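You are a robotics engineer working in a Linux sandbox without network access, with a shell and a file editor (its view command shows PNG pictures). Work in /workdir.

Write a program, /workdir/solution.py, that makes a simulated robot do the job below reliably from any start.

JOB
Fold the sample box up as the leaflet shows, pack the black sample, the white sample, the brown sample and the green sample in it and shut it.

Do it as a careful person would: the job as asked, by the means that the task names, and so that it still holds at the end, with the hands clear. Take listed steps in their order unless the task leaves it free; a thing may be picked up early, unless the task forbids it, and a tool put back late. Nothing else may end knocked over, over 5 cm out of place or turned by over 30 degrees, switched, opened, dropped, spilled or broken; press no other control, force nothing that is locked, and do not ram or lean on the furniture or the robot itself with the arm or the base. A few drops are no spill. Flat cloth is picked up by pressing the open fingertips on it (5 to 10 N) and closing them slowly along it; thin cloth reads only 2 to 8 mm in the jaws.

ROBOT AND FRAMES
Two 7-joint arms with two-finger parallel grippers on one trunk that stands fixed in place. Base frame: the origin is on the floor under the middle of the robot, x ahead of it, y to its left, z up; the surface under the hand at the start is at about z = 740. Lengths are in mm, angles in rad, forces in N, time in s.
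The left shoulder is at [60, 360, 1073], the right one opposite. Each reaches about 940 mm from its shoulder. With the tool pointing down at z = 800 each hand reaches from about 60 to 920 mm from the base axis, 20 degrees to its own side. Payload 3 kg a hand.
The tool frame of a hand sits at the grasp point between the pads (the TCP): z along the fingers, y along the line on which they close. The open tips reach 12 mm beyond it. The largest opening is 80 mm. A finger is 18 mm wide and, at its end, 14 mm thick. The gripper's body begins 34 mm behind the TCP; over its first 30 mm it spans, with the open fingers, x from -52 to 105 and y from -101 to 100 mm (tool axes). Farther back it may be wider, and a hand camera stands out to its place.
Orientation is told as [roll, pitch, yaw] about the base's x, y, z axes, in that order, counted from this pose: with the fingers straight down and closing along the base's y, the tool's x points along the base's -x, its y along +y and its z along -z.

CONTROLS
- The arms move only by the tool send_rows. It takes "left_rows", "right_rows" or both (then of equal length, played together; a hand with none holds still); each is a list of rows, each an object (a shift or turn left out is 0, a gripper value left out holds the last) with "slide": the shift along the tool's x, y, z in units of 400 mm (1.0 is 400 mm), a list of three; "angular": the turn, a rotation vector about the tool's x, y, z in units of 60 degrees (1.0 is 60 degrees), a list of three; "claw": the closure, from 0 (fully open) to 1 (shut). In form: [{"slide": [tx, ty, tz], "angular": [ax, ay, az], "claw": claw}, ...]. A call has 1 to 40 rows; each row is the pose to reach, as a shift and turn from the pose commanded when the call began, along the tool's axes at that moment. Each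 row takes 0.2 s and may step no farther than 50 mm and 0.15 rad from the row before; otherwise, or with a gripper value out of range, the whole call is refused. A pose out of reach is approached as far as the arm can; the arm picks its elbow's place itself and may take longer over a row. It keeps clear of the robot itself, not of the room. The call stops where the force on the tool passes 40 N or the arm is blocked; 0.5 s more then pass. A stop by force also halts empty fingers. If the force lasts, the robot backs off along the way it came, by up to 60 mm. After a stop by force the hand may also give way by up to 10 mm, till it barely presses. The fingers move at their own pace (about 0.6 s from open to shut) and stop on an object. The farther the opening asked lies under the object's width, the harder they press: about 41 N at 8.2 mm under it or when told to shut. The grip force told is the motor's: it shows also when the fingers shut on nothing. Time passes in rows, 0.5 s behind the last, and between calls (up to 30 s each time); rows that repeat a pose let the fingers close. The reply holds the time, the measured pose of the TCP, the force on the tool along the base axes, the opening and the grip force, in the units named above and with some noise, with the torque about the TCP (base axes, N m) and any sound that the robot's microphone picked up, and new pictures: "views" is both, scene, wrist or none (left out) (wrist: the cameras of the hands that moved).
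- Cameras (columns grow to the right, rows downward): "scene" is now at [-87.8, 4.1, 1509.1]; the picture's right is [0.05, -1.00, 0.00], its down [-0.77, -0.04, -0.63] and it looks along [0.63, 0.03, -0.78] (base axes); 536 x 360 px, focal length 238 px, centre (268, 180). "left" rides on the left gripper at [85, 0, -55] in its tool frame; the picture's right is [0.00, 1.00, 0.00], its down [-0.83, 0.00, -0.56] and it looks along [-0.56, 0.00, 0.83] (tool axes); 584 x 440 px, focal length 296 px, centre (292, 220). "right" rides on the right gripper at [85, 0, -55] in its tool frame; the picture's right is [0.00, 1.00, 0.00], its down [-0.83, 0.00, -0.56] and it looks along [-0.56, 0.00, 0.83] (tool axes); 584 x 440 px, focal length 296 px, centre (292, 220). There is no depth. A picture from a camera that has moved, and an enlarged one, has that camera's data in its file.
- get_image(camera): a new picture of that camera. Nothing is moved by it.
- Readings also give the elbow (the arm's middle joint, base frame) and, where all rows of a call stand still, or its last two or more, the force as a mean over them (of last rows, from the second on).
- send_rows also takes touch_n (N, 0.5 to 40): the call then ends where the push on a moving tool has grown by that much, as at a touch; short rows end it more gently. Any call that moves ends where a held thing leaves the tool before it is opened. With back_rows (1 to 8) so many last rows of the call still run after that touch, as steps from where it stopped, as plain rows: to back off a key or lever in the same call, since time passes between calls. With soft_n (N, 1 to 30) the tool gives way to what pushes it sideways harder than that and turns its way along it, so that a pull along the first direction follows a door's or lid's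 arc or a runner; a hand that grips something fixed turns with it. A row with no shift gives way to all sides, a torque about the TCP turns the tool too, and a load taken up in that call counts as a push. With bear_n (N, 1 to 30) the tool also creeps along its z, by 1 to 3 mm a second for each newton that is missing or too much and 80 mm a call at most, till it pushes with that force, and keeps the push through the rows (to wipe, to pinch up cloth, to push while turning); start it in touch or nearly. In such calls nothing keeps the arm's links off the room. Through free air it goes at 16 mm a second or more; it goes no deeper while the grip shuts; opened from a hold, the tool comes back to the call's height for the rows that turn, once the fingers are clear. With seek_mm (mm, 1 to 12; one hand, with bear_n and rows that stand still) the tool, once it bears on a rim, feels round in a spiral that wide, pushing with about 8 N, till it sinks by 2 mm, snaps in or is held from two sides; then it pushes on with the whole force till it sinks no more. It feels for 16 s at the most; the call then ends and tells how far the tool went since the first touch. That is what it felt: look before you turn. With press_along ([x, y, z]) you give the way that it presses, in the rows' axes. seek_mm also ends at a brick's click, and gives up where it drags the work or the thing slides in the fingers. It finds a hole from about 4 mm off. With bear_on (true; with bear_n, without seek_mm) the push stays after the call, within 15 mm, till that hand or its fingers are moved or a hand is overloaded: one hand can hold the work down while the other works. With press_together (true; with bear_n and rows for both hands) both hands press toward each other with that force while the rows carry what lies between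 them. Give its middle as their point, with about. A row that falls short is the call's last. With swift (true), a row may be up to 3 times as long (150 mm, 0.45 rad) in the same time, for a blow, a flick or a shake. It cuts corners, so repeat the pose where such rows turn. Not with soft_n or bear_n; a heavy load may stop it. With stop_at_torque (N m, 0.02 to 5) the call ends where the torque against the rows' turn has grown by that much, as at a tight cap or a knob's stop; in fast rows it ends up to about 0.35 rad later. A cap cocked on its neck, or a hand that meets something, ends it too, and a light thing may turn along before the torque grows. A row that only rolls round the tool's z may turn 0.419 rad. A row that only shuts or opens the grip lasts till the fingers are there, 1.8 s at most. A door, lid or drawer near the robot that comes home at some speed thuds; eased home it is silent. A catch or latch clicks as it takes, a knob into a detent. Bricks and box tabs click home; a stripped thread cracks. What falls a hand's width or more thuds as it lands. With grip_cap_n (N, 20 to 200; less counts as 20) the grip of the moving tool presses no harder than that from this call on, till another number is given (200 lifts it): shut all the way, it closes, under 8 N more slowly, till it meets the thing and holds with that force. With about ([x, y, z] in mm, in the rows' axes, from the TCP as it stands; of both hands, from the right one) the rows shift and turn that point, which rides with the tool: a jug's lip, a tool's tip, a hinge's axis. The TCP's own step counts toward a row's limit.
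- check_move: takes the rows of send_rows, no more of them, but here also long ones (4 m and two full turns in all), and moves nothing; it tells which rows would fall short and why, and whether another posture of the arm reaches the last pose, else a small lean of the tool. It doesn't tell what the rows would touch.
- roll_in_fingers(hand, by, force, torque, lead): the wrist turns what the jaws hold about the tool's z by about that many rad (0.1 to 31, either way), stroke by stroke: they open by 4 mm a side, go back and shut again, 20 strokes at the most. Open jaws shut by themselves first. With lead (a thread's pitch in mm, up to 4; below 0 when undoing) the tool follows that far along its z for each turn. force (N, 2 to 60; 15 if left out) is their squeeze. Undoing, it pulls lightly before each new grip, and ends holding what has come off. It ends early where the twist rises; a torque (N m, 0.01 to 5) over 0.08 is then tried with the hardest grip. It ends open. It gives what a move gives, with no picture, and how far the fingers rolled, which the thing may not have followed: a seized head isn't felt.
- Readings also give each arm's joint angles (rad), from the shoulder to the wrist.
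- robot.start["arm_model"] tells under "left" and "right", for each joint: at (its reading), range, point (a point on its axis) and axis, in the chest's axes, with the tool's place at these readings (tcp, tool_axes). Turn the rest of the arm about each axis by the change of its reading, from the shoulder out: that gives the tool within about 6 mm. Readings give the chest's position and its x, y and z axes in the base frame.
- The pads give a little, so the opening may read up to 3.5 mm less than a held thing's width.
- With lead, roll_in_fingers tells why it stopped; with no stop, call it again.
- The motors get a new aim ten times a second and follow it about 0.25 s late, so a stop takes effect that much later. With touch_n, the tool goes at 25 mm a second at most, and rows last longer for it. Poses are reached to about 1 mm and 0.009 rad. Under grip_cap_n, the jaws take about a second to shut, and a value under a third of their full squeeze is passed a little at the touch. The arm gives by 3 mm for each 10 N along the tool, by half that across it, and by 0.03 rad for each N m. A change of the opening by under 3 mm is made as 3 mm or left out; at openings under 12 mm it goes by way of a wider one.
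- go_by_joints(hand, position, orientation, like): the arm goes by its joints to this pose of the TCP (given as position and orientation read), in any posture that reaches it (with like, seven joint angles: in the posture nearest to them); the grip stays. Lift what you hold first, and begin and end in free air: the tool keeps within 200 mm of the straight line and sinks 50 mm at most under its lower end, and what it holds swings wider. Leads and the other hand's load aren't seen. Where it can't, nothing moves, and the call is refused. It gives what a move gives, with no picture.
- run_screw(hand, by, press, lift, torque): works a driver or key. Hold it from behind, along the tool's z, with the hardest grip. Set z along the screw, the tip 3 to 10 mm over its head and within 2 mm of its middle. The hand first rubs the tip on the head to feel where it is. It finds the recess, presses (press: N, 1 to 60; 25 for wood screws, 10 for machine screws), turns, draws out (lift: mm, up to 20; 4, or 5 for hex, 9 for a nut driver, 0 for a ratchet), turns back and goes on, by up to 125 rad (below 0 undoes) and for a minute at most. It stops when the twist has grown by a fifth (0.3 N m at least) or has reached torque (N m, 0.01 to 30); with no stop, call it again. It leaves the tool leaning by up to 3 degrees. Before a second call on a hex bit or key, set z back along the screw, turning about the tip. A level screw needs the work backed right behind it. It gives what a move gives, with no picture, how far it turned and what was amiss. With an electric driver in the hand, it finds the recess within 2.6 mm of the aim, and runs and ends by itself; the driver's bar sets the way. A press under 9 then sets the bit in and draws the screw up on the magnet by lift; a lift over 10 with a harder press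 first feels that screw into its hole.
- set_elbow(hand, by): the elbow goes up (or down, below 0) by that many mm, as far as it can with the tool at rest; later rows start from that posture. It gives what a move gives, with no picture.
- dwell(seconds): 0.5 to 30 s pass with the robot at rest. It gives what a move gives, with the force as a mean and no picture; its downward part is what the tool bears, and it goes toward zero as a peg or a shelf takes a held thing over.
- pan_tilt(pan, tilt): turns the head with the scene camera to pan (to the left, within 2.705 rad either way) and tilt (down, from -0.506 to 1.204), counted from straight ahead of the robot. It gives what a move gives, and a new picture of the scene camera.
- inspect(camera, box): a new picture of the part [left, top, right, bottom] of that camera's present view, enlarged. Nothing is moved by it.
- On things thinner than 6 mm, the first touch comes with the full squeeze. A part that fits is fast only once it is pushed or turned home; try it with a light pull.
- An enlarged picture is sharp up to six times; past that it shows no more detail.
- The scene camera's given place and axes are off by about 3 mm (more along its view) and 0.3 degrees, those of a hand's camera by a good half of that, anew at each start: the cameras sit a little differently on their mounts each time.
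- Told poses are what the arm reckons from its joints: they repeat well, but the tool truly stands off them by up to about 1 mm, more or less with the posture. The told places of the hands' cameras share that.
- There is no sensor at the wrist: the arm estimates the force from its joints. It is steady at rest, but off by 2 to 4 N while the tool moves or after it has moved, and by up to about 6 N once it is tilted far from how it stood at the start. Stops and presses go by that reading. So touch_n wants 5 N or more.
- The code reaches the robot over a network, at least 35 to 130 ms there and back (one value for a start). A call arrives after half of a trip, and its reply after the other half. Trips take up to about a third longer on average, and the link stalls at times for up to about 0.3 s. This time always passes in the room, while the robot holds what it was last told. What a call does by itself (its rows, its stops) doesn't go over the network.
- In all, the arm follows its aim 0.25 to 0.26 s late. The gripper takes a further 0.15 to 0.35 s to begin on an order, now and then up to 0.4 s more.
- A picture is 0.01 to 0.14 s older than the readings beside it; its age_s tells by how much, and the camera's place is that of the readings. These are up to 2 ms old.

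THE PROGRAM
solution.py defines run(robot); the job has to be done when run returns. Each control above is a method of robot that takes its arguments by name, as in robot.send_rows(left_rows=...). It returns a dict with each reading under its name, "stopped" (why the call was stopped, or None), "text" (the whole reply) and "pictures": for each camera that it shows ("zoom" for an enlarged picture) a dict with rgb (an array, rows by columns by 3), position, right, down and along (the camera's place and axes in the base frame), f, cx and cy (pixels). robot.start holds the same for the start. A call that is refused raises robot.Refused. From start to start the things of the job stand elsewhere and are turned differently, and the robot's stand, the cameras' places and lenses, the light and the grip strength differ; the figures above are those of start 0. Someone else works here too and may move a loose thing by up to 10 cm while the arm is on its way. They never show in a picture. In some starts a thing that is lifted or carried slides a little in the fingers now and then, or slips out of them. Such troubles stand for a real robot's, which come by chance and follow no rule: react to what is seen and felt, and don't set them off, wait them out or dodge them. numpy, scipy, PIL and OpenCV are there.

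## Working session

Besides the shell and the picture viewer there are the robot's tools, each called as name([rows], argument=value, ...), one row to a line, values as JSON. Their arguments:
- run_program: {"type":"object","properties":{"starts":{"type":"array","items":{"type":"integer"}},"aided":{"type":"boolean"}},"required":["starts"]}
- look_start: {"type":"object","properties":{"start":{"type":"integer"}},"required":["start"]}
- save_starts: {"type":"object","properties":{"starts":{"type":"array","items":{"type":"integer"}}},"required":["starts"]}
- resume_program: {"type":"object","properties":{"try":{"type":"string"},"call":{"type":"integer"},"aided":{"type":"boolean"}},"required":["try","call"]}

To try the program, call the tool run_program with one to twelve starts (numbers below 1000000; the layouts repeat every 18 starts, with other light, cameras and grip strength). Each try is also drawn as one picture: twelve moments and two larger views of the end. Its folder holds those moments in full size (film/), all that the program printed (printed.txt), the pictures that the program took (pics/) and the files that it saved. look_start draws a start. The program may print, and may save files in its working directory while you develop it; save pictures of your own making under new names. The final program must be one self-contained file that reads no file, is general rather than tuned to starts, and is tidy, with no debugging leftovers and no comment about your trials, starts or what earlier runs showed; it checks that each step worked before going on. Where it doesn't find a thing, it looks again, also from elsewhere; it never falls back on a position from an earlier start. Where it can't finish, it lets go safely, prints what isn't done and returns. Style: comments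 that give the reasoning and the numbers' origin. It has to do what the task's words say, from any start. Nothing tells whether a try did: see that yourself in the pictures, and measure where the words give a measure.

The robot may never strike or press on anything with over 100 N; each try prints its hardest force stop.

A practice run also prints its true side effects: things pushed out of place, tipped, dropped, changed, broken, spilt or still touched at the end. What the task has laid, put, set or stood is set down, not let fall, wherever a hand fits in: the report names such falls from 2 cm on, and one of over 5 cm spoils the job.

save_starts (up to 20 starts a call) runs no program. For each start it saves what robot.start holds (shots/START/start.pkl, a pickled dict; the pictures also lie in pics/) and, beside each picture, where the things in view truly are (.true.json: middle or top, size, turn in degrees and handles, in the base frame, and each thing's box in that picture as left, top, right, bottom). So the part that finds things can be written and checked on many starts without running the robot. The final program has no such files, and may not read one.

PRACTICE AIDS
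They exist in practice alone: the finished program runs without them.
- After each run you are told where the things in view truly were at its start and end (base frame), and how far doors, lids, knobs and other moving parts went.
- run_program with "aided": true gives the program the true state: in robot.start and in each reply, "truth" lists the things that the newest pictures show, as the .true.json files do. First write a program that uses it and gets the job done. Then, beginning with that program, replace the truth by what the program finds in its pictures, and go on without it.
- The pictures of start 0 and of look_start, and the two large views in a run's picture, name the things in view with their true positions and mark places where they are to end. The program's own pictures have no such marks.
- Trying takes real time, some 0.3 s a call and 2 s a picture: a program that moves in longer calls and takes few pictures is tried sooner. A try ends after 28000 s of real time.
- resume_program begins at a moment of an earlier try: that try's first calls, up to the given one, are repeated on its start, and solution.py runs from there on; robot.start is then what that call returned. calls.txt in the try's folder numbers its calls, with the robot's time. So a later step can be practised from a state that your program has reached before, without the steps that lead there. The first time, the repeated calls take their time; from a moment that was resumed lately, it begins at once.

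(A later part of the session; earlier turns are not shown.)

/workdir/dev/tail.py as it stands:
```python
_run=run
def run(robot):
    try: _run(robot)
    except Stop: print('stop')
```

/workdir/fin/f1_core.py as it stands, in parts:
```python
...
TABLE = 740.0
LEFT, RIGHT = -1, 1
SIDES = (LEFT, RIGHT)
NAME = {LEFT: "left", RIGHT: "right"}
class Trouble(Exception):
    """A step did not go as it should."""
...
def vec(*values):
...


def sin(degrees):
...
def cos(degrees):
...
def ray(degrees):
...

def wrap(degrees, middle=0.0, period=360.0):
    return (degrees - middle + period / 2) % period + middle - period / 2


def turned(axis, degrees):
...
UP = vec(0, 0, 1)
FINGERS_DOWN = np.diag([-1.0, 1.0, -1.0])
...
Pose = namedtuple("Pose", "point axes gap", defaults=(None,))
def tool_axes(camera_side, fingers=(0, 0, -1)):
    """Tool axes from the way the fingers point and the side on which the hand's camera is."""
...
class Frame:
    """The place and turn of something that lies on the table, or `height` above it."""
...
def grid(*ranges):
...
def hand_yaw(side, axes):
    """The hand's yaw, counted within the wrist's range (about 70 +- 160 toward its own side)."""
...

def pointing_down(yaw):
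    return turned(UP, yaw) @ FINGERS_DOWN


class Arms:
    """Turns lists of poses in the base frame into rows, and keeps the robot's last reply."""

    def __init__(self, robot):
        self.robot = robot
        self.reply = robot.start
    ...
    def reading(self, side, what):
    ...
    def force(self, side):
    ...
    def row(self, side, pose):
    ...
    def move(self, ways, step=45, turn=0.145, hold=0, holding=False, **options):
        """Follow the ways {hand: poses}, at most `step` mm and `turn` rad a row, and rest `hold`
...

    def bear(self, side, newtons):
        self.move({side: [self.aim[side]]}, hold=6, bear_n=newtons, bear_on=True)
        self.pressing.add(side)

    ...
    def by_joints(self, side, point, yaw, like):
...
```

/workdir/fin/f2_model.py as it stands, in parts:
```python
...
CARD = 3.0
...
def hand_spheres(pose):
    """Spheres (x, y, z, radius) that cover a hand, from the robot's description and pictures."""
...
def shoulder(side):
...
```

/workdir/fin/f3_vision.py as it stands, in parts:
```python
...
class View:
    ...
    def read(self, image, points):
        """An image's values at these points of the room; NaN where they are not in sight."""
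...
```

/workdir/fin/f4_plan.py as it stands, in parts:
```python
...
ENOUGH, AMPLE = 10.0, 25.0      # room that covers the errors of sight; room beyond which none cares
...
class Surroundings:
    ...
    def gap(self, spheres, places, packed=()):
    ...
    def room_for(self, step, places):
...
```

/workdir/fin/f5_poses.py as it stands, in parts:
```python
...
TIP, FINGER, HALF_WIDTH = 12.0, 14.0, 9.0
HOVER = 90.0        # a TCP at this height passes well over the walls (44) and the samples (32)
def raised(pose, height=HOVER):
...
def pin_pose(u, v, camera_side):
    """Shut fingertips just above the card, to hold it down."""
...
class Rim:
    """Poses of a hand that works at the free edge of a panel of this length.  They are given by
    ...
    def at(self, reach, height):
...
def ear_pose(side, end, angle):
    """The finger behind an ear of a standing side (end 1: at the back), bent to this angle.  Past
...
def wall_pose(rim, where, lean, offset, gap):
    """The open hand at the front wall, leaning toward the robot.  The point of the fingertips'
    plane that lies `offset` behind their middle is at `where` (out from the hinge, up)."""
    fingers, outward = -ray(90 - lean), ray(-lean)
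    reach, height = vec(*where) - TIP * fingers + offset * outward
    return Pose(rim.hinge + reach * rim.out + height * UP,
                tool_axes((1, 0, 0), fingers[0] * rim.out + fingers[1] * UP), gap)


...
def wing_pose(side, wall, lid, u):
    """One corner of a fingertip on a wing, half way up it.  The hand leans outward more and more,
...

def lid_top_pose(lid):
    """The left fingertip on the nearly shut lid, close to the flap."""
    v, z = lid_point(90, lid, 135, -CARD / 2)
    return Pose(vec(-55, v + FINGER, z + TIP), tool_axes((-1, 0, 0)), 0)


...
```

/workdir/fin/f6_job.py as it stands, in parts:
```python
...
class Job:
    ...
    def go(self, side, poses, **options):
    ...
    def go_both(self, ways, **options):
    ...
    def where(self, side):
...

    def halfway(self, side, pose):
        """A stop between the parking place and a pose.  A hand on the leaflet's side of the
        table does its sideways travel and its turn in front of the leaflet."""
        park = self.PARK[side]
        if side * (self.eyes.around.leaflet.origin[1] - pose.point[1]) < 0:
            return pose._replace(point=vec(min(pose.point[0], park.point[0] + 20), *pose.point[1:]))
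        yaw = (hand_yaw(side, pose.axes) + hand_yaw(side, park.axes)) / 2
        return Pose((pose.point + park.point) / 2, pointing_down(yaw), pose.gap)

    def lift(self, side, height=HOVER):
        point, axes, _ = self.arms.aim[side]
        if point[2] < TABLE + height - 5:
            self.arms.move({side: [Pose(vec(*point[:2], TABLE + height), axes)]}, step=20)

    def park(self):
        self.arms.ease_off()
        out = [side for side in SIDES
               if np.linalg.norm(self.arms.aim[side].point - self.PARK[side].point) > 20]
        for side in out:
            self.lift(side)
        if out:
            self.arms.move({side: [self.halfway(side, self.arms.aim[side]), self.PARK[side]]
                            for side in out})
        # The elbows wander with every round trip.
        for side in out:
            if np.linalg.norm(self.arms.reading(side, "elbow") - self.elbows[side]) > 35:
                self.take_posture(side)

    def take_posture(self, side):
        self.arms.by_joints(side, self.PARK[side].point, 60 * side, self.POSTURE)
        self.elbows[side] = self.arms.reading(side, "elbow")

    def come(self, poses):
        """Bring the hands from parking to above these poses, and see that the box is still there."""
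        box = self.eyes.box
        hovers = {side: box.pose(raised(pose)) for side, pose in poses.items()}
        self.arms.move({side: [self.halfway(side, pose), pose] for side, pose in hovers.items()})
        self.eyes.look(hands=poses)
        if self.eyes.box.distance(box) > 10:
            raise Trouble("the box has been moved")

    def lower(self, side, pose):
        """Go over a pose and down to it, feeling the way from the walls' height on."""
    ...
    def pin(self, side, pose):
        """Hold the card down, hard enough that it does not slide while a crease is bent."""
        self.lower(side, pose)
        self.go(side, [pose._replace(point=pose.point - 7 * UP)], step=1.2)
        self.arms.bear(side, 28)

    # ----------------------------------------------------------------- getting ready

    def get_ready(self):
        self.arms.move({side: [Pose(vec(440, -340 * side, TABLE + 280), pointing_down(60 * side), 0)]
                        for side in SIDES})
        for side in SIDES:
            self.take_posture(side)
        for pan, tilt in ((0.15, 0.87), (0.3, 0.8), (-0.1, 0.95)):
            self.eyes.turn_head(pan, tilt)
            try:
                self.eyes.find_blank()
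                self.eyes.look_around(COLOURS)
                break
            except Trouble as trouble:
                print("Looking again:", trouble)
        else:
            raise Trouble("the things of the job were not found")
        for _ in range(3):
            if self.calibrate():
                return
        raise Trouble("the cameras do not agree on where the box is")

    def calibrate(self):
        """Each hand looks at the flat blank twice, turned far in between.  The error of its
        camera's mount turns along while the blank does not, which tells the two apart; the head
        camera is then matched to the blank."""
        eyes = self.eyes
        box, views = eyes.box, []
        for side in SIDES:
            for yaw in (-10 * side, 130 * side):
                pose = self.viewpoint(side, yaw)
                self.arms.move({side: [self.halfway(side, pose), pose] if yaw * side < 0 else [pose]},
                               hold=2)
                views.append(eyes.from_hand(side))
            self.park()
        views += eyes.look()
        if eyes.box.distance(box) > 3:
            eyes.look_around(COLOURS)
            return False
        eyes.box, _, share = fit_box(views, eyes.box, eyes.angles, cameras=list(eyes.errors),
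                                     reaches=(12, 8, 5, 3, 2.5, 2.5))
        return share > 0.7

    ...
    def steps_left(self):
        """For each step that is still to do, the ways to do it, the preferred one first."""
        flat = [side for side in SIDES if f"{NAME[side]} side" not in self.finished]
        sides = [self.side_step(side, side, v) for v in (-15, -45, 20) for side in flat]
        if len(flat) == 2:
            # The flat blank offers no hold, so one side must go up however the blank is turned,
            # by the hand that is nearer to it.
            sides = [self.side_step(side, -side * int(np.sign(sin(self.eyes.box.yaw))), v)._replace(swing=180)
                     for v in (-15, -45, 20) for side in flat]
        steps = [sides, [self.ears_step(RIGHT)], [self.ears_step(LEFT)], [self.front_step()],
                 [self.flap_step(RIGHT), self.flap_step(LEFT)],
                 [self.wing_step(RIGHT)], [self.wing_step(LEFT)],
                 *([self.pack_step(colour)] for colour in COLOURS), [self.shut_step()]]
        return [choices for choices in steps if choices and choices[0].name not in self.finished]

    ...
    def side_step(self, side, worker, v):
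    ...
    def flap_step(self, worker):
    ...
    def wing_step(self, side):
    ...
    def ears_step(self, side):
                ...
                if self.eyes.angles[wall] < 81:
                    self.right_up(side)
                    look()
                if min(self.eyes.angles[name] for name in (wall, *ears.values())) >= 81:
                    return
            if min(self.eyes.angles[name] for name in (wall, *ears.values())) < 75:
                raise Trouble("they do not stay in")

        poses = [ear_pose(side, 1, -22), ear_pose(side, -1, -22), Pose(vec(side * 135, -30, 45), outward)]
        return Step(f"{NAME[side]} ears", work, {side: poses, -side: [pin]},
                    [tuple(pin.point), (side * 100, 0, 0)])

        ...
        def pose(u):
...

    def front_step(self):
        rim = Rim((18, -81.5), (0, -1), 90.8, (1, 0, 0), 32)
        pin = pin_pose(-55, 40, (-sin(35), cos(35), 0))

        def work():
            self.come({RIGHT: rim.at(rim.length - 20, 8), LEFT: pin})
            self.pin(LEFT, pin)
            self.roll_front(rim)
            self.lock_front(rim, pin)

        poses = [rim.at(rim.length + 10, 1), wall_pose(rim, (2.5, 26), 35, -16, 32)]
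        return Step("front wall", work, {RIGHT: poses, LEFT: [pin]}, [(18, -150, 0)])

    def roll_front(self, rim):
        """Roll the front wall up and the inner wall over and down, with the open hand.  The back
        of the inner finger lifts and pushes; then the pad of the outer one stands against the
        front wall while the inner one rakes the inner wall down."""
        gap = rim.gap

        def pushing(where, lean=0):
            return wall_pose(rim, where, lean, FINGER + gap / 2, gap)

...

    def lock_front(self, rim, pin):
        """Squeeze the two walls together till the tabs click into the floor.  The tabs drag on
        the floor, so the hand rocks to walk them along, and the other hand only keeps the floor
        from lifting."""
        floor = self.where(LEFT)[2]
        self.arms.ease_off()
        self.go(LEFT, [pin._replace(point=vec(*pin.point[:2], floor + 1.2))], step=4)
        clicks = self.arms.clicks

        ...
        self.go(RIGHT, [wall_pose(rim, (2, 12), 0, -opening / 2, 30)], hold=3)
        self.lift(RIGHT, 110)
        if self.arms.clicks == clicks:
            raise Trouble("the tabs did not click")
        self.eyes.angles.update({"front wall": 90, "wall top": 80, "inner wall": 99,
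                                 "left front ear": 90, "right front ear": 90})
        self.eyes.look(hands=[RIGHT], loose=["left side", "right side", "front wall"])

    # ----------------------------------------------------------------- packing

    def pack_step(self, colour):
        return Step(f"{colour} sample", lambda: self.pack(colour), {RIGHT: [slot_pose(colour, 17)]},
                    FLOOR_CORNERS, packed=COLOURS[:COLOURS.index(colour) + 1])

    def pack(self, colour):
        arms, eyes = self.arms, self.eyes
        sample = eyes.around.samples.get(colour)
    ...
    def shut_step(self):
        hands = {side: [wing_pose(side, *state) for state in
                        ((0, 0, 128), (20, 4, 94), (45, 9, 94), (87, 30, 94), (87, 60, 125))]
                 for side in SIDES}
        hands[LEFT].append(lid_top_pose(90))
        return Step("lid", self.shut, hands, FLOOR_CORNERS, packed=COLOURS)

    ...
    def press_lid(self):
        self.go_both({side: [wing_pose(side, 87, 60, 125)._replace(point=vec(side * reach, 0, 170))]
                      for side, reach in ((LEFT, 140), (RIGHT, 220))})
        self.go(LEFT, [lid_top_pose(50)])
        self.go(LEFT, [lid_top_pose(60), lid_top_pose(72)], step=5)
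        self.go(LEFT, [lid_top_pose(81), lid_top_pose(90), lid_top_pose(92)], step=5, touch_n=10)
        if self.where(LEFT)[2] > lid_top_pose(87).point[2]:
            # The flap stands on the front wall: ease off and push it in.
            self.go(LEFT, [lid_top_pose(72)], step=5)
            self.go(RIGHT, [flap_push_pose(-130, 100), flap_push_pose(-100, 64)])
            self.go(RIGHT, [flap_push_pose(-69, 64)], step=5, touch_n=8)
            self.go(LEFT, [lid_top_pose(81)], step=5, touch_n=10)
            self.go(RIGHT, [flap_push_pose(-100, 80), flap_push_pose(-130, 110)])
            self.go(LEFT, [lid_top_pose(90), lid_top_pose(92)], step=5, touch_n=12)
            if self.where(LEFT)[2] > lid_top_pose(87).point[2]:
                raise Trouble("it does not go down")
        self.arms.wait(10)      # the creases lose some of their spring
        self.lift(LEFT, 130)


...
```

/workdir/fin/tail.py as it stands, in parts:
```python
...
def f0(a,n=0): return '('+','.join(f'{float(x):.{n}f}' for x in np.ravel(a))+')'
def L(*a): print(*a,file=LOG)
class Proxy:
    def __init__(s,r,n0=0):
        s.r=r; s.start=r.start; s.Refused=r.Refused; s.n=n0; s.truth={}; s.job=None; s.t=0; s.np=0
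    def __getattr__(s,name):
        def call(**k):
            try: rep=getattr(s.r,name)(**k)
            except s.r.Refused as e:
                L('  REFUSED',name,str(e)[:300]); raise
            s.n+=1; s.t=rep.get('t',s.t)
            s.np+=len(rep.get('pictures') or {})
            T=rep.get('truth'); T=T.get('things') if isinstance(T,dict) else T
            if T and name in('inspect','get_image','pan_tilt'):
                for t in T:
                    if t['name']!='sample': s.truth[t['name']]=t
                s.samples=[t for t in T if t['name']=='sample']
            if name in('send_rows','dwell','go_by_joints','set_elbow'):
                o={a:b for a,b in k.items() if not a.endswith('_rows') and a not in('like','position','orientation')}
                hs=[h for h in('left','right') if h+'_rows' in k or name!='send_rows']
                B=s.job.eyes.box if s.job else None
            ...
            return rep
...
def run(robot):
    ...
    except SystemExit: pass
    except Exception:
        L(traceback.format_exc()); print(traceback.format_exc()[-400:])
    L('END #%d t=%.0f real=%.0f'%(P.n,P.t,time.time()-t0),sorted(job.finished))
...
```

```bash
cd /workdir/fin; python3 - <<'E'
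s=open('f1_core.py').read()
s=s.replace('''    def bear(self, side, newtons):''','''    def shortfall(self, ways):
        """What the robot foresees for these ways, if it is not that they can be followed."""
        rows = {f"{NAME[side]}_rows": [self.row(side, pose) for pose in way]
                for side, way in ways.items()}
        text = self.robot.check_move(**rows)["text"]
        return text

    def bear(self, side, newtons):''')
open('f1_core.py','w').write(s)

s=open('f6_job.py').read()
i=s.index("    def halfway("); j=s.index("    def lift(")
s=s[:i]+'''    def way_out(self, side, pose):
        """From the parking place to a pose.  The hand swings round its arm's base, which keeps it
        off the robot's body, and then goes outward; it swings farther first if that takes it past
        the leaflet with more room."""
        base, park = shoulder(side), self.PARK[side]
        radius, start = polar(park.point - base)
        yaws = hand_yaw(side, park.axes), hand_yaw(side, pose.axes)
        ways = []
        for extra in (0, 8, 16, 24):
            end = polar(pose.point - base)[1] + side * extra
            way = [Pose(vec(*base[:2] + radius * ray(start + share * (end - start)),
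                            park.point[2] + share / 2 * (pose.point[2] - park.point[2])),
                        pointing_down(np.interp(share, (0, 1), yaws)), pose.gap)
                   for share in (1 / 3, 2 / 3, 1)]
            leg = [hand_spheres(pose._replace(point=point - TABLE * UP))
                   for point in np.linspace(way[-1].point, pose.point, 12)]
            room = self.eyes.around.gap(np.vstack(leg), np.zeros((1, 3)))[0]
            ways.append((min(room, AMPLE) - extra / 8, way + [pose]))
        return max(ways, key=lambda one: one[0])[1]

    def ways_out(self, poses):
        """The ways of both hands.  The one that has to reach farther goes ahead."""
        order = sorted(poses, key=lambda side: -polar(poses[side].point - shoulder(side))[0])
        ways = {side: [self.PARK[side]] * late + self.way_out(side, poses[side])
                for late, side in enumerate(order)}
        return in_step(ways)

'''+s[j:]
s=s.replace('''            self.arms.move({side: [self.halfway(side, self.arms.aim[side]), self.PARK[side]]
                            for side in out})
''','''            ways = self.ways_out({side: self.arms.aim[side] for side in out})
            self.arms.move({side: way[-2::-1] + [self.PARK[side]] for side, way in ways.items()})
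''')
s=s.replace('''        hovers = {side: box.pose(raised(pose)) for side, pose in poses.items()}
        self.arms.move({side: [self.halfway(side, pose), pose] for side, pose in hovers.items()})
''','''        self.arms.move(self.ways_out({side: box.pose(raised(pose)) for side, pose in poses.items()}))
''')
s=s.replace('''                self.arms.move({side: [self.halfway(side, pose), pose] if yaw * side < 0 else [pose]},
                               hold=2)
''','''                self.arms.move({side: self.way_out(side, pose) if yaw * side < 0 else [pose]}, hold=2)
''')
s=s.replace('''        self.lower(side, pose)
        self.go(side, [pose._replace(point=pose.point - 7 * UP)], step=1.2)
        self.arms.bear(side, 28)
''','''        self.lower(side, pose)
        # The arm may stand 3 mm off what it was told, and pressing has to begin in touch.
        idle, depth = self.arms.force(side)[2], self.where(side)[2] - (TIP + CARD - 2)
        for _ in range(4):
            self.go(side, [pose._replace(point=pose.point - depth * UP)], step=1.2)
            if self.arms.force(side)[2] - idle > 4:
                return self.arms.bear(side, 28)
            depth += 1.5
        raise Trouble("the card was not felt under the fingers")

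    def go_exactly(self, side, pose, **options):
        """Go to a pose of the base frame, then take out what the arm's friction left over.
        Returns that correction, which holds for poses nearby."""
        self.arms.move({side: [pose]}, **options)
        trim = np.clip(pose.point - self.arms.pose(side).point, -4, 4)
        return trim

    def try_out(self, step, box):
        hands = {side: [box.pose(pose) for pose in poses] for side, poses in step.hands.items()}
        ways = self.ways_out({side: raised(poses[0], TABLE + HOVER) for side, poses in hands.items()})
        return self.arms.shortfall(in_step({side: ways[side] + hands[side] for side in hands}))
''')
s=s.replace('''        self.arms.move({side: [Pose(vec(440, -340 * side, TABLE + 280), pointing_down(60 * side), 0)]
                        for side in SIDES})
        for side in SIDES:
            self.take_posture(side)
''','''        self.arms.move({side: [Pose(vec(440, -340 * side, TABLE + 280), pointing_down(60 * side), 0)]
                        for side in SIDES})
        for side in SIDES:
            self.take_posture(side)
''')
s=s.replace('''        self.arms.by_joints(side, self.PARK[side].point, 60 * side, self.POSTURE)
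        self.elbows[side] = self.arms.reading(side, "elbow")
''','''        """The robot finds no way to this posture from some poses, so others are tried too."""
        for x, y, z, yaw in ((400, 560, 190, 60), (450, 480, 300, 30), (380, 420, 330, 80), (0,) * 4):
            try:
                self.arms.by_joints(side, self.PARK[side].point, 60 * side, self.POSTURE)
                break
            except self.robot.Refused:
                if not x:
                    raise
                self.arms.move({side: [Pose(vec(x, -side * y, TABLE + z), pointing_down(side * yaw))]})
        self.elbows[side] = self.arms.reading(side, "elbow")
''')
s=s.replace("[self.front_step()],","\n                 [self.front_step(RIGHT), self.front_step(LEFT)],").replace("[self.ears_step(LEFT)], \n","[self.ears_step(LEFT)],\n")
i=s.index("    def front_step("); j=s.index("    # ----------------------------------------------------------------- packing")
t=s[i:j]
t=t.replace("def front_step(self):","def front_step(self, worker):").replace("Rim((18, -81.5), (0, -1), 90.8, (1, 0, 0), 32)","Rim((worker * 18, -81.5), (0, -1), 90.8, (worker, 0, 0), 32)")
t=t.replace("pin_pose(-55, 40, (-sin(35), cos(35), 0))","pin_pose(-worker * 55, 40, (-worker * sin(35), cos(35), 0))")
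t=t.replace("RIGHT","worker").replace("LEFT","-worker").replace("roll_front(rim)","roll_front(worker, rim)").replace("lock_front(rim, pin)","lock_front(worker, rim, pin)").replace("roll_front(self, rim)","roll_front(self, worker, rim)").replace("lock_front(self, rim, pin)","lock_front(self, worker, rim, pin)")
t=t.replace('''        poses = [rim.at(rim.length + 10, 1), wall_pose(rim, (2.5, 26), 35, -16, 32)]
''','''        poses = [rim.at(rim.length - 20, 1), rim.at(rim.length + 10, 1), rim.at(55, 48),
                 wall_pose(rim, (2.5, 26), 35, -16, 32), wall_pose(rim, (2.2, 21.5), 0, -18, 37),
                 wall_pose(rim, (2, 12), -8, -5, 10)]
''').replace("[(18, -150, 0)]","[(worker * 18, -150, 0)]")
s=s[:i]+t+s[j:]
open('f6_job.py','w').write(s)

s=open('f5_poses.py').read()
s=s.replace("tool_axes((1, 0, 0), fingers[0] * rim.out + fingers[1] * UP), gap)","tool_axes(rim.axes[:, 0], fingers[0] * rim.out + fingers[1] * UP), gap)")
open('f5_poses.py','w').write(s)
s=open('f1_core.py').read()
s=s.replace('''def wrap(degrees,''','''def polar(point):
    return math.hypot(*point[:2]), math.degrees(math.atan2(point[1], point[0]))


def wrap(degrees,''').replace('''def pointing_down(yaw):
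    return turned(UP, yaw) @ FINGERS_DOWN
''','''def pointing_down(yaw):
    return turned(UP, yaw) @ FINGERS_DOWN


def in_step(ways):
    """Make the hands' ways equally long: the one that is done first waits."""
    longest = max(map(len, ways.values()))
    return {side: way + way[-1:] * (longest - len(way)) for side, way in ways.items()}
''')
open('f1_core.py','w').write(s)
s=open('tail.py').read()
s=s.replace("            s.n+=1; s.t=","            if name=='check_move': s.n+=1; return rep\n            s.n+=1; s.t=")
s=s.replace("                o={a:b","                JL.write('%d %s %s\\n'%(s.n,f0(rep['left_joint angles'],3),f0(rep['right_joint angles'],3)))\n                o={a:b").replace("def f0(","JL=open('joints.txt','w',buffering=1)\ndef f0(")
s=s.replace("    except Exception:\n","    except Trouble as e: L('PRINT stopped',e)\n    except Exception:\n")
open('tail.py','w').write(s)
E
cat > x1.py <<'E'
def CUSTOM(job,P):
    job.eyes.around.leaflet=Frame(2000,2000,0); job.eyes.around.board=Frame(2000,2000,0); job.eyes.around.samples={}
    t=time.time()
    for pl in ((426,20,-92),(564,211,-98),(520,115,-100),(700,300,-90)):
        for w in SIDES:
            L(pl,w,job.try_out(job.front_step(w),Frame(*pl)),time.time()-t)
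E
./mk.py extra=x1.py
```

```text
1777 lines
```

run_program(starts=[9])

```text
start 9: the program ran to its end; ended at 18 s after 10 calls; force stops 0; side effects: none; picture: runs/061_start9/film.png
truly, at the start (base frame, mm): sample box middle [544.0, 128.0, 741.0], turned -74.0 degrees; sample middle [562.0, -83.0, 762.0], turned -112.0 degrees; sample box inside top [545.0, 129.0, 743.0], turned -74.0 degrees; sample middle [633.0, -116.0, 762.0], turned -120.0 degrees; sample middle [703.0, -150.0, 762.0], turned -118.0 degrees; sample middle [774.0, -183.0, 762.0], turned -110.0 degrees; sample box left back ear middle [609.0, 274.0, 741.0], turned to 0.0 degrees (shut 90.0, open 0.0); sample box left lid wing middle [709.0, 293.0, 741.0], turned to 0.0 degrees (shut 90.0, open 0.0); sample box left side middle [510.0, 247.0, 741.0], turned to 0.0 degrees (shut 90.0, open 0.0); sample box back wall middle [643.0, 156.0, 741.0], turned to -0.0 degrees (shut 90.0, open 0.0); sample box lid middle [737.0, 183.0, 741.0], turned to 0.0 degrees (shut 90.0, open 0.0); sample box lid flap middle [827.0, 208.0, 741.0], turned to 0.0 degrees (shut 90.0, open 0.0); sample board middle [668.0, -133.0, 746.0], turned -115.0 degrees; box leaflet middle [750.0, 542.0, 873.0], turned -101.0 degrees; sample box left front ear middle [409.0, 218.0, 741.0], turned to -0.0 degrees (shut 90.0, open 0.0); sample box right back ear middle [676.0, 38.0, 741.0], turned to 0.0 degrees (shut 90.0, open 0.0)
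truly, at the end (base frame, mm): sample box middle [544.0, 128.0, 741.0], turned -74.0 degrees; sample middle [562.0, -83.0, 762.0], turned -112.0 degrees; sample box inside top [545.0, 129.0, 743.0], turned -74.0 degrees; sample middle [633.0, -116.0, 762.0], turned -120.0 degrees; sample middle [703.0, -150.0, 762.0], turned -118.0 degrees; sample middle [774.0, -183.0, 762.0], turned -110.0 degrees; box leaflet middle [750.0, 542.0, 873.0], turned -101.0 degrees; sample box left side middle [510.0, 247.0, 741.0], turned to 0.0 degrees (shut 90.0, open 0.0); sample box left front ear middle [409.0, 218.0, 741.0], turned to -0.0 degrees (shut 90.0, open 0.0); sample box left back ear middle [609.0, 274.0, 741.0], turned to 0.0 degrees (shut 90.0, open 0.0); sample box left lid wing middle [709.0, 293.0, 741.0], turned to 0.0 degrees (shut 90.0, open 0.0)
truly, parts that move: sample box left back ear turns from 90 (shut) to 0 (open) degrees: 0 at the start, 0 to 0 on the way, 0 at the end; sample box left lid wing turns from 90 (shut) to 0 (open) degrees: 0 at the start, 0 to 0 on the way, 0 at the end; sample box left side turns from 90 (shut) to 0 (open) degrees: 0 at the start, 0 to 0 on the way, 0 at the end; sample box back wall turns from 90 (shut) to 0 (open) degrees: -0 at the start, -0 to -0 on the way, -0 at the end; sample box lid turns from 90 (shut) to 0 (open) degrees: 0 at the start, 0 to 0 on the way, 0 at the end; sample box lid flap turns from 90 (shut) to 0 (open) degrees: 0 at the start, 0 to 0 on the way, 0 at the end; sample box left front ear turns from 90 (shut) to 0 (open) degrees: -0 at the start, -0 to -0 on the way, -0 at the end; sample box right back ear turns from 90 (shut) to 0 (open) degrees: 0 at the start, 0 to 0 on the way, 0 at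 the end
n.py", line 1177, in get_ready
    self.eyes.look_around(COLOURS)
    ~~~~~~~~~~~~~~~~~~~~~^^^^^^^^^
  File "solution.py", line 1721, in la2
    d=[min((np.hypot(*(v.place[:2]-q['centre'][:2])) for q in getattr(P,'samples',[])),default=-1) for v in A.samples.values()]
                                                              ~~~~~~~^^^^^^^^^^^^^^^^
TypeError: 'function' object is not iterable
```

```bash
cd /workdir/runs; cut -c1-700 061_start9/log.txt; tail -3 061_start9/calls.txt
```

```text
  #1 2 send_ 8  L(440.1,340.2,1019.5) F(-0,-0,-1) w0.0 R(440.1,-340.1,1019.2) F(5,1,-0) w0.0  
  REFUSED go_by_joints it found no way there; nothing moved
  #2 4 send_ 6  L(399.3,560.8,929.6) F(-1,0,-0) w0.0  
  #3 10 go_by  {'hand': 'left'} L(400.1,559.9,929.9) F(-1,-1,-1) w0.0 R(440.1,-339.9,1019.7) F(0,-0,-2) w0.0  
  #4 15 go_by  {'hand': 'right'} L(400.3,559.6,929.8) F(-0,0,-1) w0.0 R(400.0,-560.3,929.9) F(2,2,-1) w0.0  
 LOOK #7 p3 share (0.83) (549.9,128.3,-74.2)   cpu 0.1
Traceback (most recent call last):
  File "solution.py", line 1762, in run
    else: job.get_ready()
          ~~~~~~~~~~~~~^^
  File "solution.py", line 1177, in get_ready
    self.eyes.look_around(COLOURS)
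    ~~~~~~~~~~~~~~~~~~~~~^^^^^^^^^
  File "solution.py", line 1721, in la2
    d=[min((np.hypot(*(v.place[:2]-q['centre'][:2])) for q in getattr(P,'samples',[])),default=-1) for v in A.samples.values()]
                                                              ~~~~~~~^^^^^^^^^^^^^^^^
TypeError: 'function' object is not iterable

PRINT #9 n.py", line 1177, in get_ready
    self.eyes.look_around(COLOURS)
    ~~~~~~~~~~~~~~~~~~~~~^^^^^^^^^
  File "solution.py", line 1721, in la2
    d=[min((np.hypot(*(v.place[:2]-q['centre'][:2])) for q in getattr(P,'samples',[])),default=-1) for v in A.samples.values()]
                                                              ~~~~~~~^^^^^^^^^^^^^^^^
TypeError: 'function' object is not iterable

END #9 t=16 real=15 []
7 16.9 s inspect
8 17.1 s inspect
9 17.9 s inspect
```

```bash
cd /workdir/fin; sed -i 's/s.t=0; s.np=0/s.t=0; s.np=0; s.samples=[]; s.head=None/' tail.py; ./mk.py extra=x1.py
```

```text
1777 lines
```

run_program(starts=[9], aided=true)

```text
start 9: the program ran to its end; ended at 47 s after 31 calls; force stops 0; side effects: none; picture: runs/062_start9/film.png
truly, at the start (base frame, mm): sample box middle [544.0, 128.0, 741.0], turned -74.0 degrees; sample middle [562.0, -83.0, 762.0], turned -112.0 degrees; sample box inside top [545.0, 129.0, 743.0], turned -74.0 degrees; sample middle [633.0, -116.0, 762.0], turned -120.0 degrees; sample middle [703.0, -150.0, 762.0], turned -118.0 degrees; sample middle [774.0, -183.0, 762.0], turned -110.0 degrees; sample box left back ear middle [609.0, 274.0, 741.0], turned to 0.0 degrees (shut 90.0, open 0.0); sample box left lid wing middle [709.0, 293.0, 741.0], turned to 0.0 degrees (shut 90.0, open 0.0); sample box left side middle [510.0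, 247.0, 741.0], turned to 0.0 degrees (shut 90.0, open 0.0); sample box back wall middle [643.0, 156.0, 741.0], turned to -0.0 degrees (shut 90.0, open 0.0); sample box lid middle [737.0, 183.0, 741.0], turned to 0.0 degrees (shut 90.0, open 0.0); sample box lid flap middle [827.0, 208.0, 741.0], turned to 0.0 degrees (shut 90.0, open 0.0); sample board middle [668.0, -133.0, 746.0], turned -115.0 degrees; box leaflet middle [750.0, 542.0, 873.0], turned -101.0 degrees; sample box left front ear middle [409.0, 218.0, 741.0], turned to -0.0 degrees (shut 90.0, open 0.0); sample box right back ear middle [676.0, 38.0, 741.0], turned to 0.0 degrees (shut 90.0, open 0.0)
truly, at the end (base frame, mm): sample box middle [544.0, 128.0, 741.0], turned -74.0 degrees; sample middle [562.0, -83.0, 762.0], turned -112.0 degrees; sample box inside top [545.0, 129.0, 743.0], turned -74.0 degrees; sample middle [633.0, -116.0, 762.0], turned -120.0 degrees; sample middle [703.0, -150.0, 762.0], turned -118.0 degrees; sample middle [774.0, -183.0, 762.0], turned -110.0 degrees; box leaflet middle [750.0, 542.0, 873.0], turned -101.0 degrees; sample box left side middle [510.0, 247.0, 741.0], turned to 0.0 degrees (shut 90.0, open 0.0); sample box left front ear middle [409.0, 218.0, 741.0], turned to -0.0 degrees (shut 90.0, open 0.0); sample box left back ear middle [609.0, 274.0, 741.0], turned to 0.0 degrees (shut 90.0, open 0.0); sample box left lid wing middle [709.0, 293.0, 741.0], turned to 0.0 degrees (shut 90.0, open 0.0)
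truly, parts that move: sample box left back ear turns from 90 (shut) to 0 (open) degrees: 0 at the start, 0 to 0 on the way, 0 at the end; sample box left lid wing turns from 90 (shut) to 0 (open) degrees: 0 at the start, 0 to 0 on the way, 0 at the end; sample box left side turns from 90 (shut) to 0 (open) degrees: 0 at the start, 0 to 0 on the way, 0 at the end; sample box back wall turns from 90 (shut) to 0 (open) degrees: -0 at the start, -0 to -0 on the way, -0 at the end; sample box lid turns from 90 (shut) to 0 (open) degrees: 0 at the start, 0 to 0 on the way, 0 at the end; sample box lid flap turns from 90 (shut) to 0 (open) degrees: 0 at the start, 0 to 0 on the way, 0 at the end; sample box left front ear turns from 90 (shut) to 0 (open) degrees: -0 at the start, -0 to -0 on the way, -0 at the end; sample box right back ear turns from 90 (shut) to 0 (open) degrees: 0 at the start, 0 to 0 on the way, 0 at the end
```

```bash
cd /workdir/runs; grep -v '^  #' 062_start9/log.txt | cut -c1-600; tail -3 062_start9/calls.txt
```

```text
  REFUSED go_by_joints it found no way there; nothing moved
 LOOK #7 p3 share (0.83) (549.8,128.3,-74.2) err (5.8,0.3,-0.2)  cpu 0.1
 AROUND p5 leaflet (758,540,-100) (750,542,-101) board (668,-128,-116) edge (294,100,0) samples bl(569,-84,-112) wh(639,-117,-120) br(710,-153,-115) gr(780,-184,-110) (7,7,8,6) cpu 1.1
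 LOOK #22 p10 share (0.81) (549.8,128.2,-74.2) err (5.8,0.2,-0.2)  cpu 0.1
 CALIB True (0.99) (543.6,128.8,-74.3) err (-0.4,0.8,-0.3)  {'scene': '(-1.61,0.47,1.66,-0.24,-0.01,0.13)', 'left': '(0.54,-1.64,-2.66,-0.04,0.09,-0.05)', 'right': '(-0.85,1.19,0.89,0.03,-0.02,-0.05)'}
(426, 20, -92) -1 every row is in reach 0.2859792709350586
(426, 20, -92) 1 every row is in reach 0.4391195774078369
(564, 211, -98) -1 every row is in reach 0.5927560329437256
(564, 211, -98) 1 right hand would fall short: row 10, 11 (row 10: the arm would meet the other arm; short by 8.0 mm and 0.314 rad; another posture of the arm reaches the last pose) 0.909928560256958
(520, 115, -100) -1 every row is in reach 1.0662140846252441
(520, 115, -100) 1 right hand would fall short: row 10, 11 (row 10: the arm would meet the other arm; short by 5.0 mm and 0.175 rad; another posture of the arm reaches the last pose) 1.2825303077697754
(700, 300, -90) -1 right hand would fall short: row 4, 5, 6, 7, 8, 9, 10, 11 (row 4: the arm is stretched; short by 102.0 mm and 0.0 rad; no clear posture reaches the last pose from here) 1.7341244220733643
(700, 300, -90) 1 left hand would fall short: row 4, 5 (row 4: the arm would meet the other arm; short by 17.0 mm and 0.122 rad; another posture of the arm reaches the last pose)
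right hand would fall short: row 4, 8, 9, 10, 11 (row 4: the arm would meet the other arm; short by 50.0 mm and 0.0 rad; no clear posture reaches the last pose from here) 2.460221767425537
END #30 t=46 real=35 []
28 46.5 s check_move
29 46.5 s check_move
30 46.6 s check_move
```

```bash
cd /workdir/fin; python3 - <<'E'
s=open('f6_job.py').read()
s=s.replace('''        poses = [ear_pose(side, 1, -22), ear_pose(side, -1, -22), Pose(vec(side * 135, -30, 45), outward)]
''','''        poses = [ear_pose(side, end, angle) for end in ears for angle in (-22, 160)]
        poses.append(Pose(vec(side * 135, -30, 45), outward))
''')
s=s.replace('''        hands[LEFT].append(lid_top_pose(90))
''','''        hands[LEFT] += [aside_pose(LEFT), lid_top_pose(50), lid_top_pose(90)]
        hands[RIGHT].append(aside_pose(RIGHT))
''')
s=s.replace('''        self.go_both({side: [wing_pose(side, 87, 60, 125)._replace(point=vec(side * reach, 0, 170))]
                      for side, reach in ((LEFT, 140), (RIGHT, 220))})
''','''        self.go_both({side: [aside_pose(side)] for side in SIDES})
''')
s=s.replace('''    def try_out(self, step, box):
        hands = {side: [box.pose(pose) for pose in poses] for side, poses in step.hands.items()}
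''','''    def try_out(self, step, box, closer=4):
        """Ask the robot if the arms can do a step there, with the hands a little closer."""
        hands = {side: [box.pose(pose) for pose in poses] for side, poses in step.hands.items()}
        if len(hands) == 2:
            across = hands[RIGHT][-1].point - hands[LEFT][-1].point
            across *= (1, 1, 0) / np.linalg.norm(across)
            hands = {side: [pose._replace(point=pose.point - side * closer * across) for pose in poses]
                     for side, poses in hands.items()}
''')
open('f6_job.py','w').write(s)
s=open('f5_poses.py').read()
s=s.replace('''def lid_top_pose(lid):''','''def aside_pose(side):
    """Clear of the half shut lid; the right hand also makes room for the left."""
    return wing_pose(side, 87, 60, 125)._replace(point=vec(side * 180 + 40, 0, 170))


def lid_top_pose(lid):''')
open('f5_poses.py','w').write(s)
E
cat > x1.py <<'E'
def CUSTOM(job,P):
    A=job.eyes.around; y0=job.eyes.box.place[1]
    part=int(np.argmin(np.abs(np.array([21,182,85,-12])-y0)))
    A.leaflet=Frame(2000,2000,0); A.board=Frame(2000,2000,0); A.samples={}; A.edge=Frame(0,0,0)
    S={'sL':job.side_step(LEFT,LEFT,-15),'sR':job.side_step(RIGHT,RIGHT,-15),'eL':job.ears_step(LEFT),'eR':job.ears_step(RIGHT),'rL':job.front_step(LEFT),'rR':job.front_step(RIGHT),'fL':job.flap_step(LEFT),'fR':job.flap_step(RIGHT),'wL':job.wing_step(LEFT),'wR':job.wing_step(RIGHT),'lid':job.shut_step()}
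    out=[]
    G=grid((390,450,510,570),(-40,40,120,200,280),(-118,-104,-90,-76,-62))
    for pl in G[part::4]:
        for k,st in S.items():
            if A.room_for(st,pl[None])[0]<5: continue
            t=job.try_out(st,Frame(*pl),5); r=2
            if 'short' in t:
                t0=job.try_out(st,Frame(*pl),0); r=0 if 'short' in t0 else 1
                if not r: t=t0
            out.append((k,*pl.tolist(),r,t))
    json.dump(out,open('map.json','w'))
E
./mk.py extra=x1.py
```

```text
1799 lines
```

run_program(starts=[1,2,3,12], aided=true)

```text
start 1: the program ran to its end; ended at 74 s after 218 calls; force stops 0; side effects: none; picture: runs/063_start1/film.png
truly, at the start (base frame, mm): sample box middle [475.0, 21.0, 741.0], turned -78.0 degrees; sample middle [615.0, -318.0, 762.0], turned 73.0 degrees; sample box inside top [477.0, 21.0, 743.0], turned -78.0 degrees; sample middle [541.0, -292.0, 762.0], turned 66.0 degrees; sample middle [468.0, -265.0, 762.0], turned 68.0 degrees; sample middle [395.0, -239.0, 762.0], turned 75.0 degrees; sample board middle [505.0, -279.0, 746.0], turned 70.0 degrees; sample box left side middle [449.0, 142.0, 741.0], turned to 0.0 degrees (shut 90.0, open 0.0); sample box back wall middle [576.0, 43.0, 741.0], turned to -0.0 degrees (shut 90.0, open 0.0); sample box left back ear middle [550.0, 163.0, 741.0], turned to 0.0 degrees (shut 90.0, open 0.0); sample box front wall middle [374.0, 0.0, 741.0], turned to -0.0 degrees (shut 90.0, open 0.0); sample box wall top middle [350.0, -6.0, 741.0], turned to -0.0 degrees (shut 90.0, open 0.0); sample box left front ear middle [346.0, 119.0, 741.0], turned to -0.0 degrees (shut 90.0, open 0.0); sample box right side middle [501.0, -99.0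, 741.0], turned to 0.0 degrees (shut 90.0, open 0.0); sample box inner wall middle [326.0, -11.0, 741.0], turned to 0.0 degrees (shut 90.0, open 0.0); sample box right back ear middle [601.0, -78.0, 741.0], turned to 0.0 degrees (shut 90.0, open 0.0)
truly, at the end (base frame, mm): sample box middle [475.0, 21.0, 741.0], turned -78.0 degrees; sample middle [615.0, -318.0, 762.0], turned 73.0 degrees; sample box inside top [477.0, 21.0, 743.0], turned -78.0 degrees; sample middle [541.0, -292.0, 762.0], turned 66.0 degrees; sample middle [468.0, -265.0, 762.0], turned 68.0 degrees; sample middle [395.0, -239.0, 762.0], turned 75.0 degrees; sample board middle [505.0, -279.0, 746.0], turned 70.0 degrees; box leaflet middle [765.0, 418.0, 873.0], turned -90.0 degrees
truly, parts that move: sample box left side turns from 90 (shut) to 0 (open) degrees: 0 at the start, 0 to 0 on the way, 0 at the end; sample box back wall turns from 90 (shut) to 0 (open) degrees: -0 at the start, -0 to -0 on the way, -0 at the end; sample box left back ear turns from 90 (shut) to 0 (open) degrees: 0 at the start, 0 to 0 on the way, 0 at the end; sample box front wall turns from 90 (shut) to 0 (open) degrees: -0 at the start, -0 to -0 on the way, -0 at the end; sample box wall top turns from 90 (shut) to 0 (open) degrees: -0 at the start, -0 to -0 on the way, -0 at the end; sample box left front ear turns from 90 (shut) to 0 (open) degrees: -0 at the start, -0 to -0 on the way, -0 at the end; sample box right side turns from 90 (shut) to 0 (open) degrees: 0 at the start, 0 to 0 on the way, 0 at the end; sample box inner wall turns from 90 (shut) to 0 (open) degrees: 0 at the start, 0 to 0 on the way, 0 at the end

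start 2: the program ran to its end; ended at 56 s after 245 calls; force stops 0; side effects: none; picture: runs/063_start2/film.png
truly, at the start (base frame, mm): sample box middle [479.0, 182.0, 741.0], turned -101.0 degrees; sample middle [340.0, -150.0, 762.0], turned -81.0 degrees; sample box inside top [481.0, 181.0, 743.0], turned -101.0 degrees; sample middle [417.0, -143.0, 762.0], turned -88.0 degrees; sample middle [495.0, -135.0, 762.0], turned -86.0 degrees; sample middle [573.0, -128.0, 762.0], turned -79.0 degrees; sample box left back ear middle [604.0, 282.0, 741.0], turned to 0.0 degrees (shut 90.0, open 0.0); sample box left side middle [503.0, 302.0, 741.0], turned to 0.0 degrees (shut 90.0, open 0.0); sample box back wall middle [581.0, 161.0, 741.0], turned to -0.0 degrees (shut 90.0, open 0.0); sample box left lid wing middle [702.0, 253.0, 741.0], turned to 0.0 degrees (shut 90.0, open 0.0); sample box lid middle [677.0, 142.0, 741.0], turned to 0.0 degrees (shut 90.0, open 0.0); sample box left front ear middle [400.0, 323.0, 741.0], turned to -0.0 degrees (shut 90.0, open 0.0); sample box front wall middle [378.0, 202.0, 741.0], turned to -0.0 degrees (shut 90.0, open 0.0); sample box wall top middle [354.0, 207.0, 741.0], turned to -0.0 degrees (shut 90.0, open 0.0); sample box right back ear middle [556.0, 41.0, 741.0], turned to 0.0 degrees (shut 90.0, open 0.0); sample box lid flap middle [768.0, 124.0, 741.0], turned to 0.0 degrees (shut 90.0, open 0.0)
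truly, at the end (base frame, mm): sample box middle [479.0, 182.0, 741.0], turned -101.0 degrees; sample middle [340.0, -150.0, 762.0], turned -81.0 degrees; sample box inside top [481.0, 181.0, 743.0], turned -101.0 degrees; sample middle [417.0, -143.0, 762.0], turned -88.0 degrees; sample middle [495.0, -135.0, 762.0], turned -86.0 degrees; sample middle [573.0, -128.0, 762.0], turned -79.0 degrees; sample box left front ear middle [400.0, 323.0, 741.0], turned to -0.0 degrees (shut 90.0, open 0.0); sample box left side middle [503.0, 302.0, 741.0], turned to 0.0 degrees (shut 90.0, open 0.0); box leaflet middle [755.0, 552.0, 873.0], turned -109.0 degrees; sample box left back ear middle [604.0, 282.0, 741.0], turned to 0.0 degrees (shut 90.0, open 0.0); sample box inner wall middle [330.0, 211.0, 741.0], turned to 0.0 degrees (shut 90.0, open 0.0); sample box wall top middle [354.0, 207.0, 741.0], turned to -0.0 degrees (shut 90.0, open 0.0); sample box front wall middle [378.0, 202.0, 741.0], turned to -0.0 degrees (shut 90.0, open 0.0); drop cloth middle [779.0, -389.0, 765.0], its own corners [[858.0, -486.0, 747.0], [811.0, -392.0, 741.0], [860.0, -312.0, 780.0], [696.0, -386.0, 743.0]], 16% lying open
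truly, parts that move: sample box left back ear turns from 90 (shut) to 0 (open) degrees: 0 at the start, 0 to 0 on the way, 0 at the end; sample box left side turns from 90 (shut) to 0 (open) degrees: 0 at the start, 0 to 0 on the way, 0 at the end; sample box back wall turns from 90 (shut) to 0 (open) degrees: -0 at the start, -0 to -0 on the way, -0 at the end; sample box left lid wing turns from 90 (shut) to 0 (open) degrees: 0 at the start, 0 to 0 on the way, 0 at the end; sample box lid turns from 90 (shut) to 0 (open) degrees: 0 at the start, 0 to 0 on the way, 0 at the end; sample box left front ear turns from 90 (shut) to 0 (open) degrees: -0 at the start, -0 to -0 on the way, -0 at the end; sample box front wall turns from 90 (shut) to 0 (open) degrees: -0 at the start, -0 to -0 on the way, -0 at the end; sample box wall top turns from 90 (shut) to 0 (open) degrees: -0 at the start, -0 to -0 on the way, -0 at the end

start 3: the program ran to its end; ended at 67 s after 216 calls; force stops 0; side effects: none; picture: runs/063_start3/film.png
truly, at the start (base frame, mm): sample box middle [504.0, 85.0, 741.0], turned -96.0 degrees; sample middle [681.0, -192.0, 762.0], turned 82.0 degrees; sample box inside top [505.0, 85.0, 743.0], turned -96.0 degrees; sample middle [605.0, -178.0, 762.0], turned 75.0 degrees; sample middle [528.0, -163.0, 762.0], turned 77.0 degrees; sample middle [452.0, -148.0, 762.0], turned 84.0 degrees; sample box left back ear middle [618.0, 197.0, 741.0], turned to 0.0 degrees (shut 90.0, open 0.0); sample box left side middle [516.0, 208.0, 741.0], turned to 0.0 degrees (shut 90.0, open 0.0); sample box back wall middle [606.0, 75.0, 741.0], turned to -0.0 degrees (shut 90.0, open 0.0); sample board middle [567.0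, -170.0, 746.0], turned 79.0 degrees; sample box left lid wing middle [718.0, 178.0, 741.0], turned to 0.0 degrees (shut 90.0, open 0.0); sample box lid middle [704.0, 65.0, 741.0], turned to 0.0 degrees (shut 90.0, open 0.0); sample box left front ear middle [411.0, 218.0, 741.0], turned to -0.0 degrees (shut 90.0, open 0.0); sample box front wall middle [401.0, 95.0, 741.0], turned to -0.0 degrees (shut 90.0, open 0.0); sample box wall top middle [376.0, 97.0, 741.0], turned to -0.0 degrees (shut 90.0, open 0.0); sample box right back ear middle [594.0, -47.0, 741.0], turned to 0.0 degrees (shut 90.0, open 0.0)
truly, at the end (base frame, mm): sample box middle [504.0, 85.0, 741.0], turned -96.0 degrees; sample middle [681.0, -192.0, 762.0], turned 82.0 degrees; sample box inside top [505.0, 85.0, 743.0], turned -96.0 degrees; sample middle [605.0, -178.0, 762.0], turned 75.0 degrees; sample middle [528.0, -163.0, 762.0], turned 77.0 degrees; sample middle [452.0, -148.0, 762.0], turned 84.0 degrees; box leaflet middle [728.0, 483.0, 873.0], turned -81.0 degrees; sample box left front ear middle [411.0, 218.0, 741.0], turned to -0.0 degrees (shut 90.0, open 0.0); sample box left side middle [516.0, 208.0, 741.0], turned to 0.0 degrees (shut 90.0, open 0.0)
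truly, parts that move: sample box left back ear turns from 90 (shut) to 0 (open) degrees: 0 at the start, 0 to 0 on the way, 0 at the end; sample box left side turns from 90 (shut) to 0 (open) degrees: 0 at the start, 0 to 0 on the way, 0 at the end; sample box back wall turns from 90 (shut) to 0 (open) degrees: -0 at the start, -0 to -0 on the way, -0 at the end; sample box left lid wing turns from 90 (shut) to 0 (open) degrees: 0 at the start, 0 to 0 on the way, 0 at the end; sample box lid turns from 90 (shut) to 0 (open) degrees: 0 at the start, 0 to 0 on the way, 0 at the end; sample box left front ear turns from 90 (shut) to 0 (open) degrees: -0 at the start, -0 to -0 on the way, -0 at the end; sample box front wall turns from 90 (shut) to 0 (open) degrees: -0 at the start, -0 to -0 on the way, -0 at the end; sample box wall top turns from 90 (shut) to 0 (open) degrees: -0 at the start, -0 to -0 on the way, -0 at the end

start 12: the program ran to its end; ended at 56 s after 197 calls; force stops 0; side effects: none; picture: runs/063_start12/film.png
truly, at the start (base frame, mm): sample box middle [401.0, -12.0, 741.0], turned -84.0 degrees; sample middle [394.0, -269.0, 762.0], turned -78.0 degrees; sample box inside top [403.0, -11.0, 743.0], turned -84.0 degrees; sample middle [471.0, -257.0, 762.0], turned -85.0 degrees; sample middle [548.0, -245.0, 762.0], turned -83.0 degrees; sample middle [625.0, -233.0, 762.0], turned -76.0 degrees; sample board middle [510.0, -251.0, 746.0], turned -81.0 degrees; sample box left side middle [389.0, 111.0, 741.0], turned to 0.0 degrees (shut 90.0, open 0.0); sample box right side middle [413.0, -134.0, 741.0], turned to 0.0 degrees (shut 90.0, open 0.0); sample box back wall middle [504.0, -1.0, 741.0], turned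 to -0.0 degrees (shut 90.0, open 0.0); sample box right back ear middle [515.0, -124.0, 741.0], turned to 0.0 degrees (shut 90.0, open 0.0); sample box left back ear middle [491.0, 121.0, 741.0], turned to 0.0 degrees (shut 90.0, open 0.0); sample box front wall middle [298.0, -22.0, 741.0], turned to -0.0 degrees (shut 90.0, open 0.0); sample box left front ear middle [284.0, 101.0, 741.0], turned to 0.0 degrees (shut 90.0, open 0.0); sample box right front ear middle [308.0, -144.0, 741.0], turned to 0.0 degrees (shut 90.0, open 0.0); sample box wall top middle [273.0, -24.0, 741.0], turned to -0.0 degrees (shut 90.0, open 0.0)
truly, at the end (base frame, mm): sample box middle [401.0, -12.0, 741.0], turned -84.0 degrees; sample middle [394.0, -269.0, 762.0], turned -78.0 degrees; sample box inside top [403.0, -11.0, 743.0], turned -84.0 degrees; sample middle [471.0, -257.0, 762.0], turned -85.0 degrees; sample middle [548.0, -245.0, 762.0], turned -83.0 degrees; sample middle [625.0, -233.0, 762.0], turned -76.0 degrees; sample board middle [510.0, -251.0, 746.0], turned -81.0 degrees; box leaflet middle [750.0, 383.0, 873.0], turned -95.0 degrees; drop cloth middle [779.0, -539.0, 765.0], its own corners [[858.0, -636.0, 747.0], [811.0, -542.0, 741.0], [860.0, -462.0, 780.0], [696.0, -536.0, 743.0]], 16% lying open
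truly, parts that move: sample box left side turns from 90 (shut) to 0 (open) degrees: 0 at the start, 0 to 0 on the way, 0 at the end; sample box right side turns from 90 (shut) to 0 (open) degrees: 0 at the start, 0 to 0 on the way, 0 at the end; sample box back wall turns from 90 (shut) to 0 (open) degrees: -0 at the start, -0 to -0 on the way, -0 at the end; sample box right back ear turns from 90 (shut) to 0 (open) degrees: 0 at the start, 0 to 0 on the way, 0 at the end; sample box left back ear turns from 90 (shut) to 0 (open) degrees: 0 at the start, 0 to 0 on the way, 0 at the end; sample box front wall turns from 90 (shut) to 0 (open) degrees: -0 at the start, -0 to -0 on the way, -0 at the end; sample box left front ear turns from 90 (shut) to 0 (open) degrees: 0 at the start, 0 to 0 on the way, 0 at the end; sample box right front ear turns from 90 (shut) to 0 (open) degrees: 0 at the start, 0 to 0 on the way, 0 at the end
```

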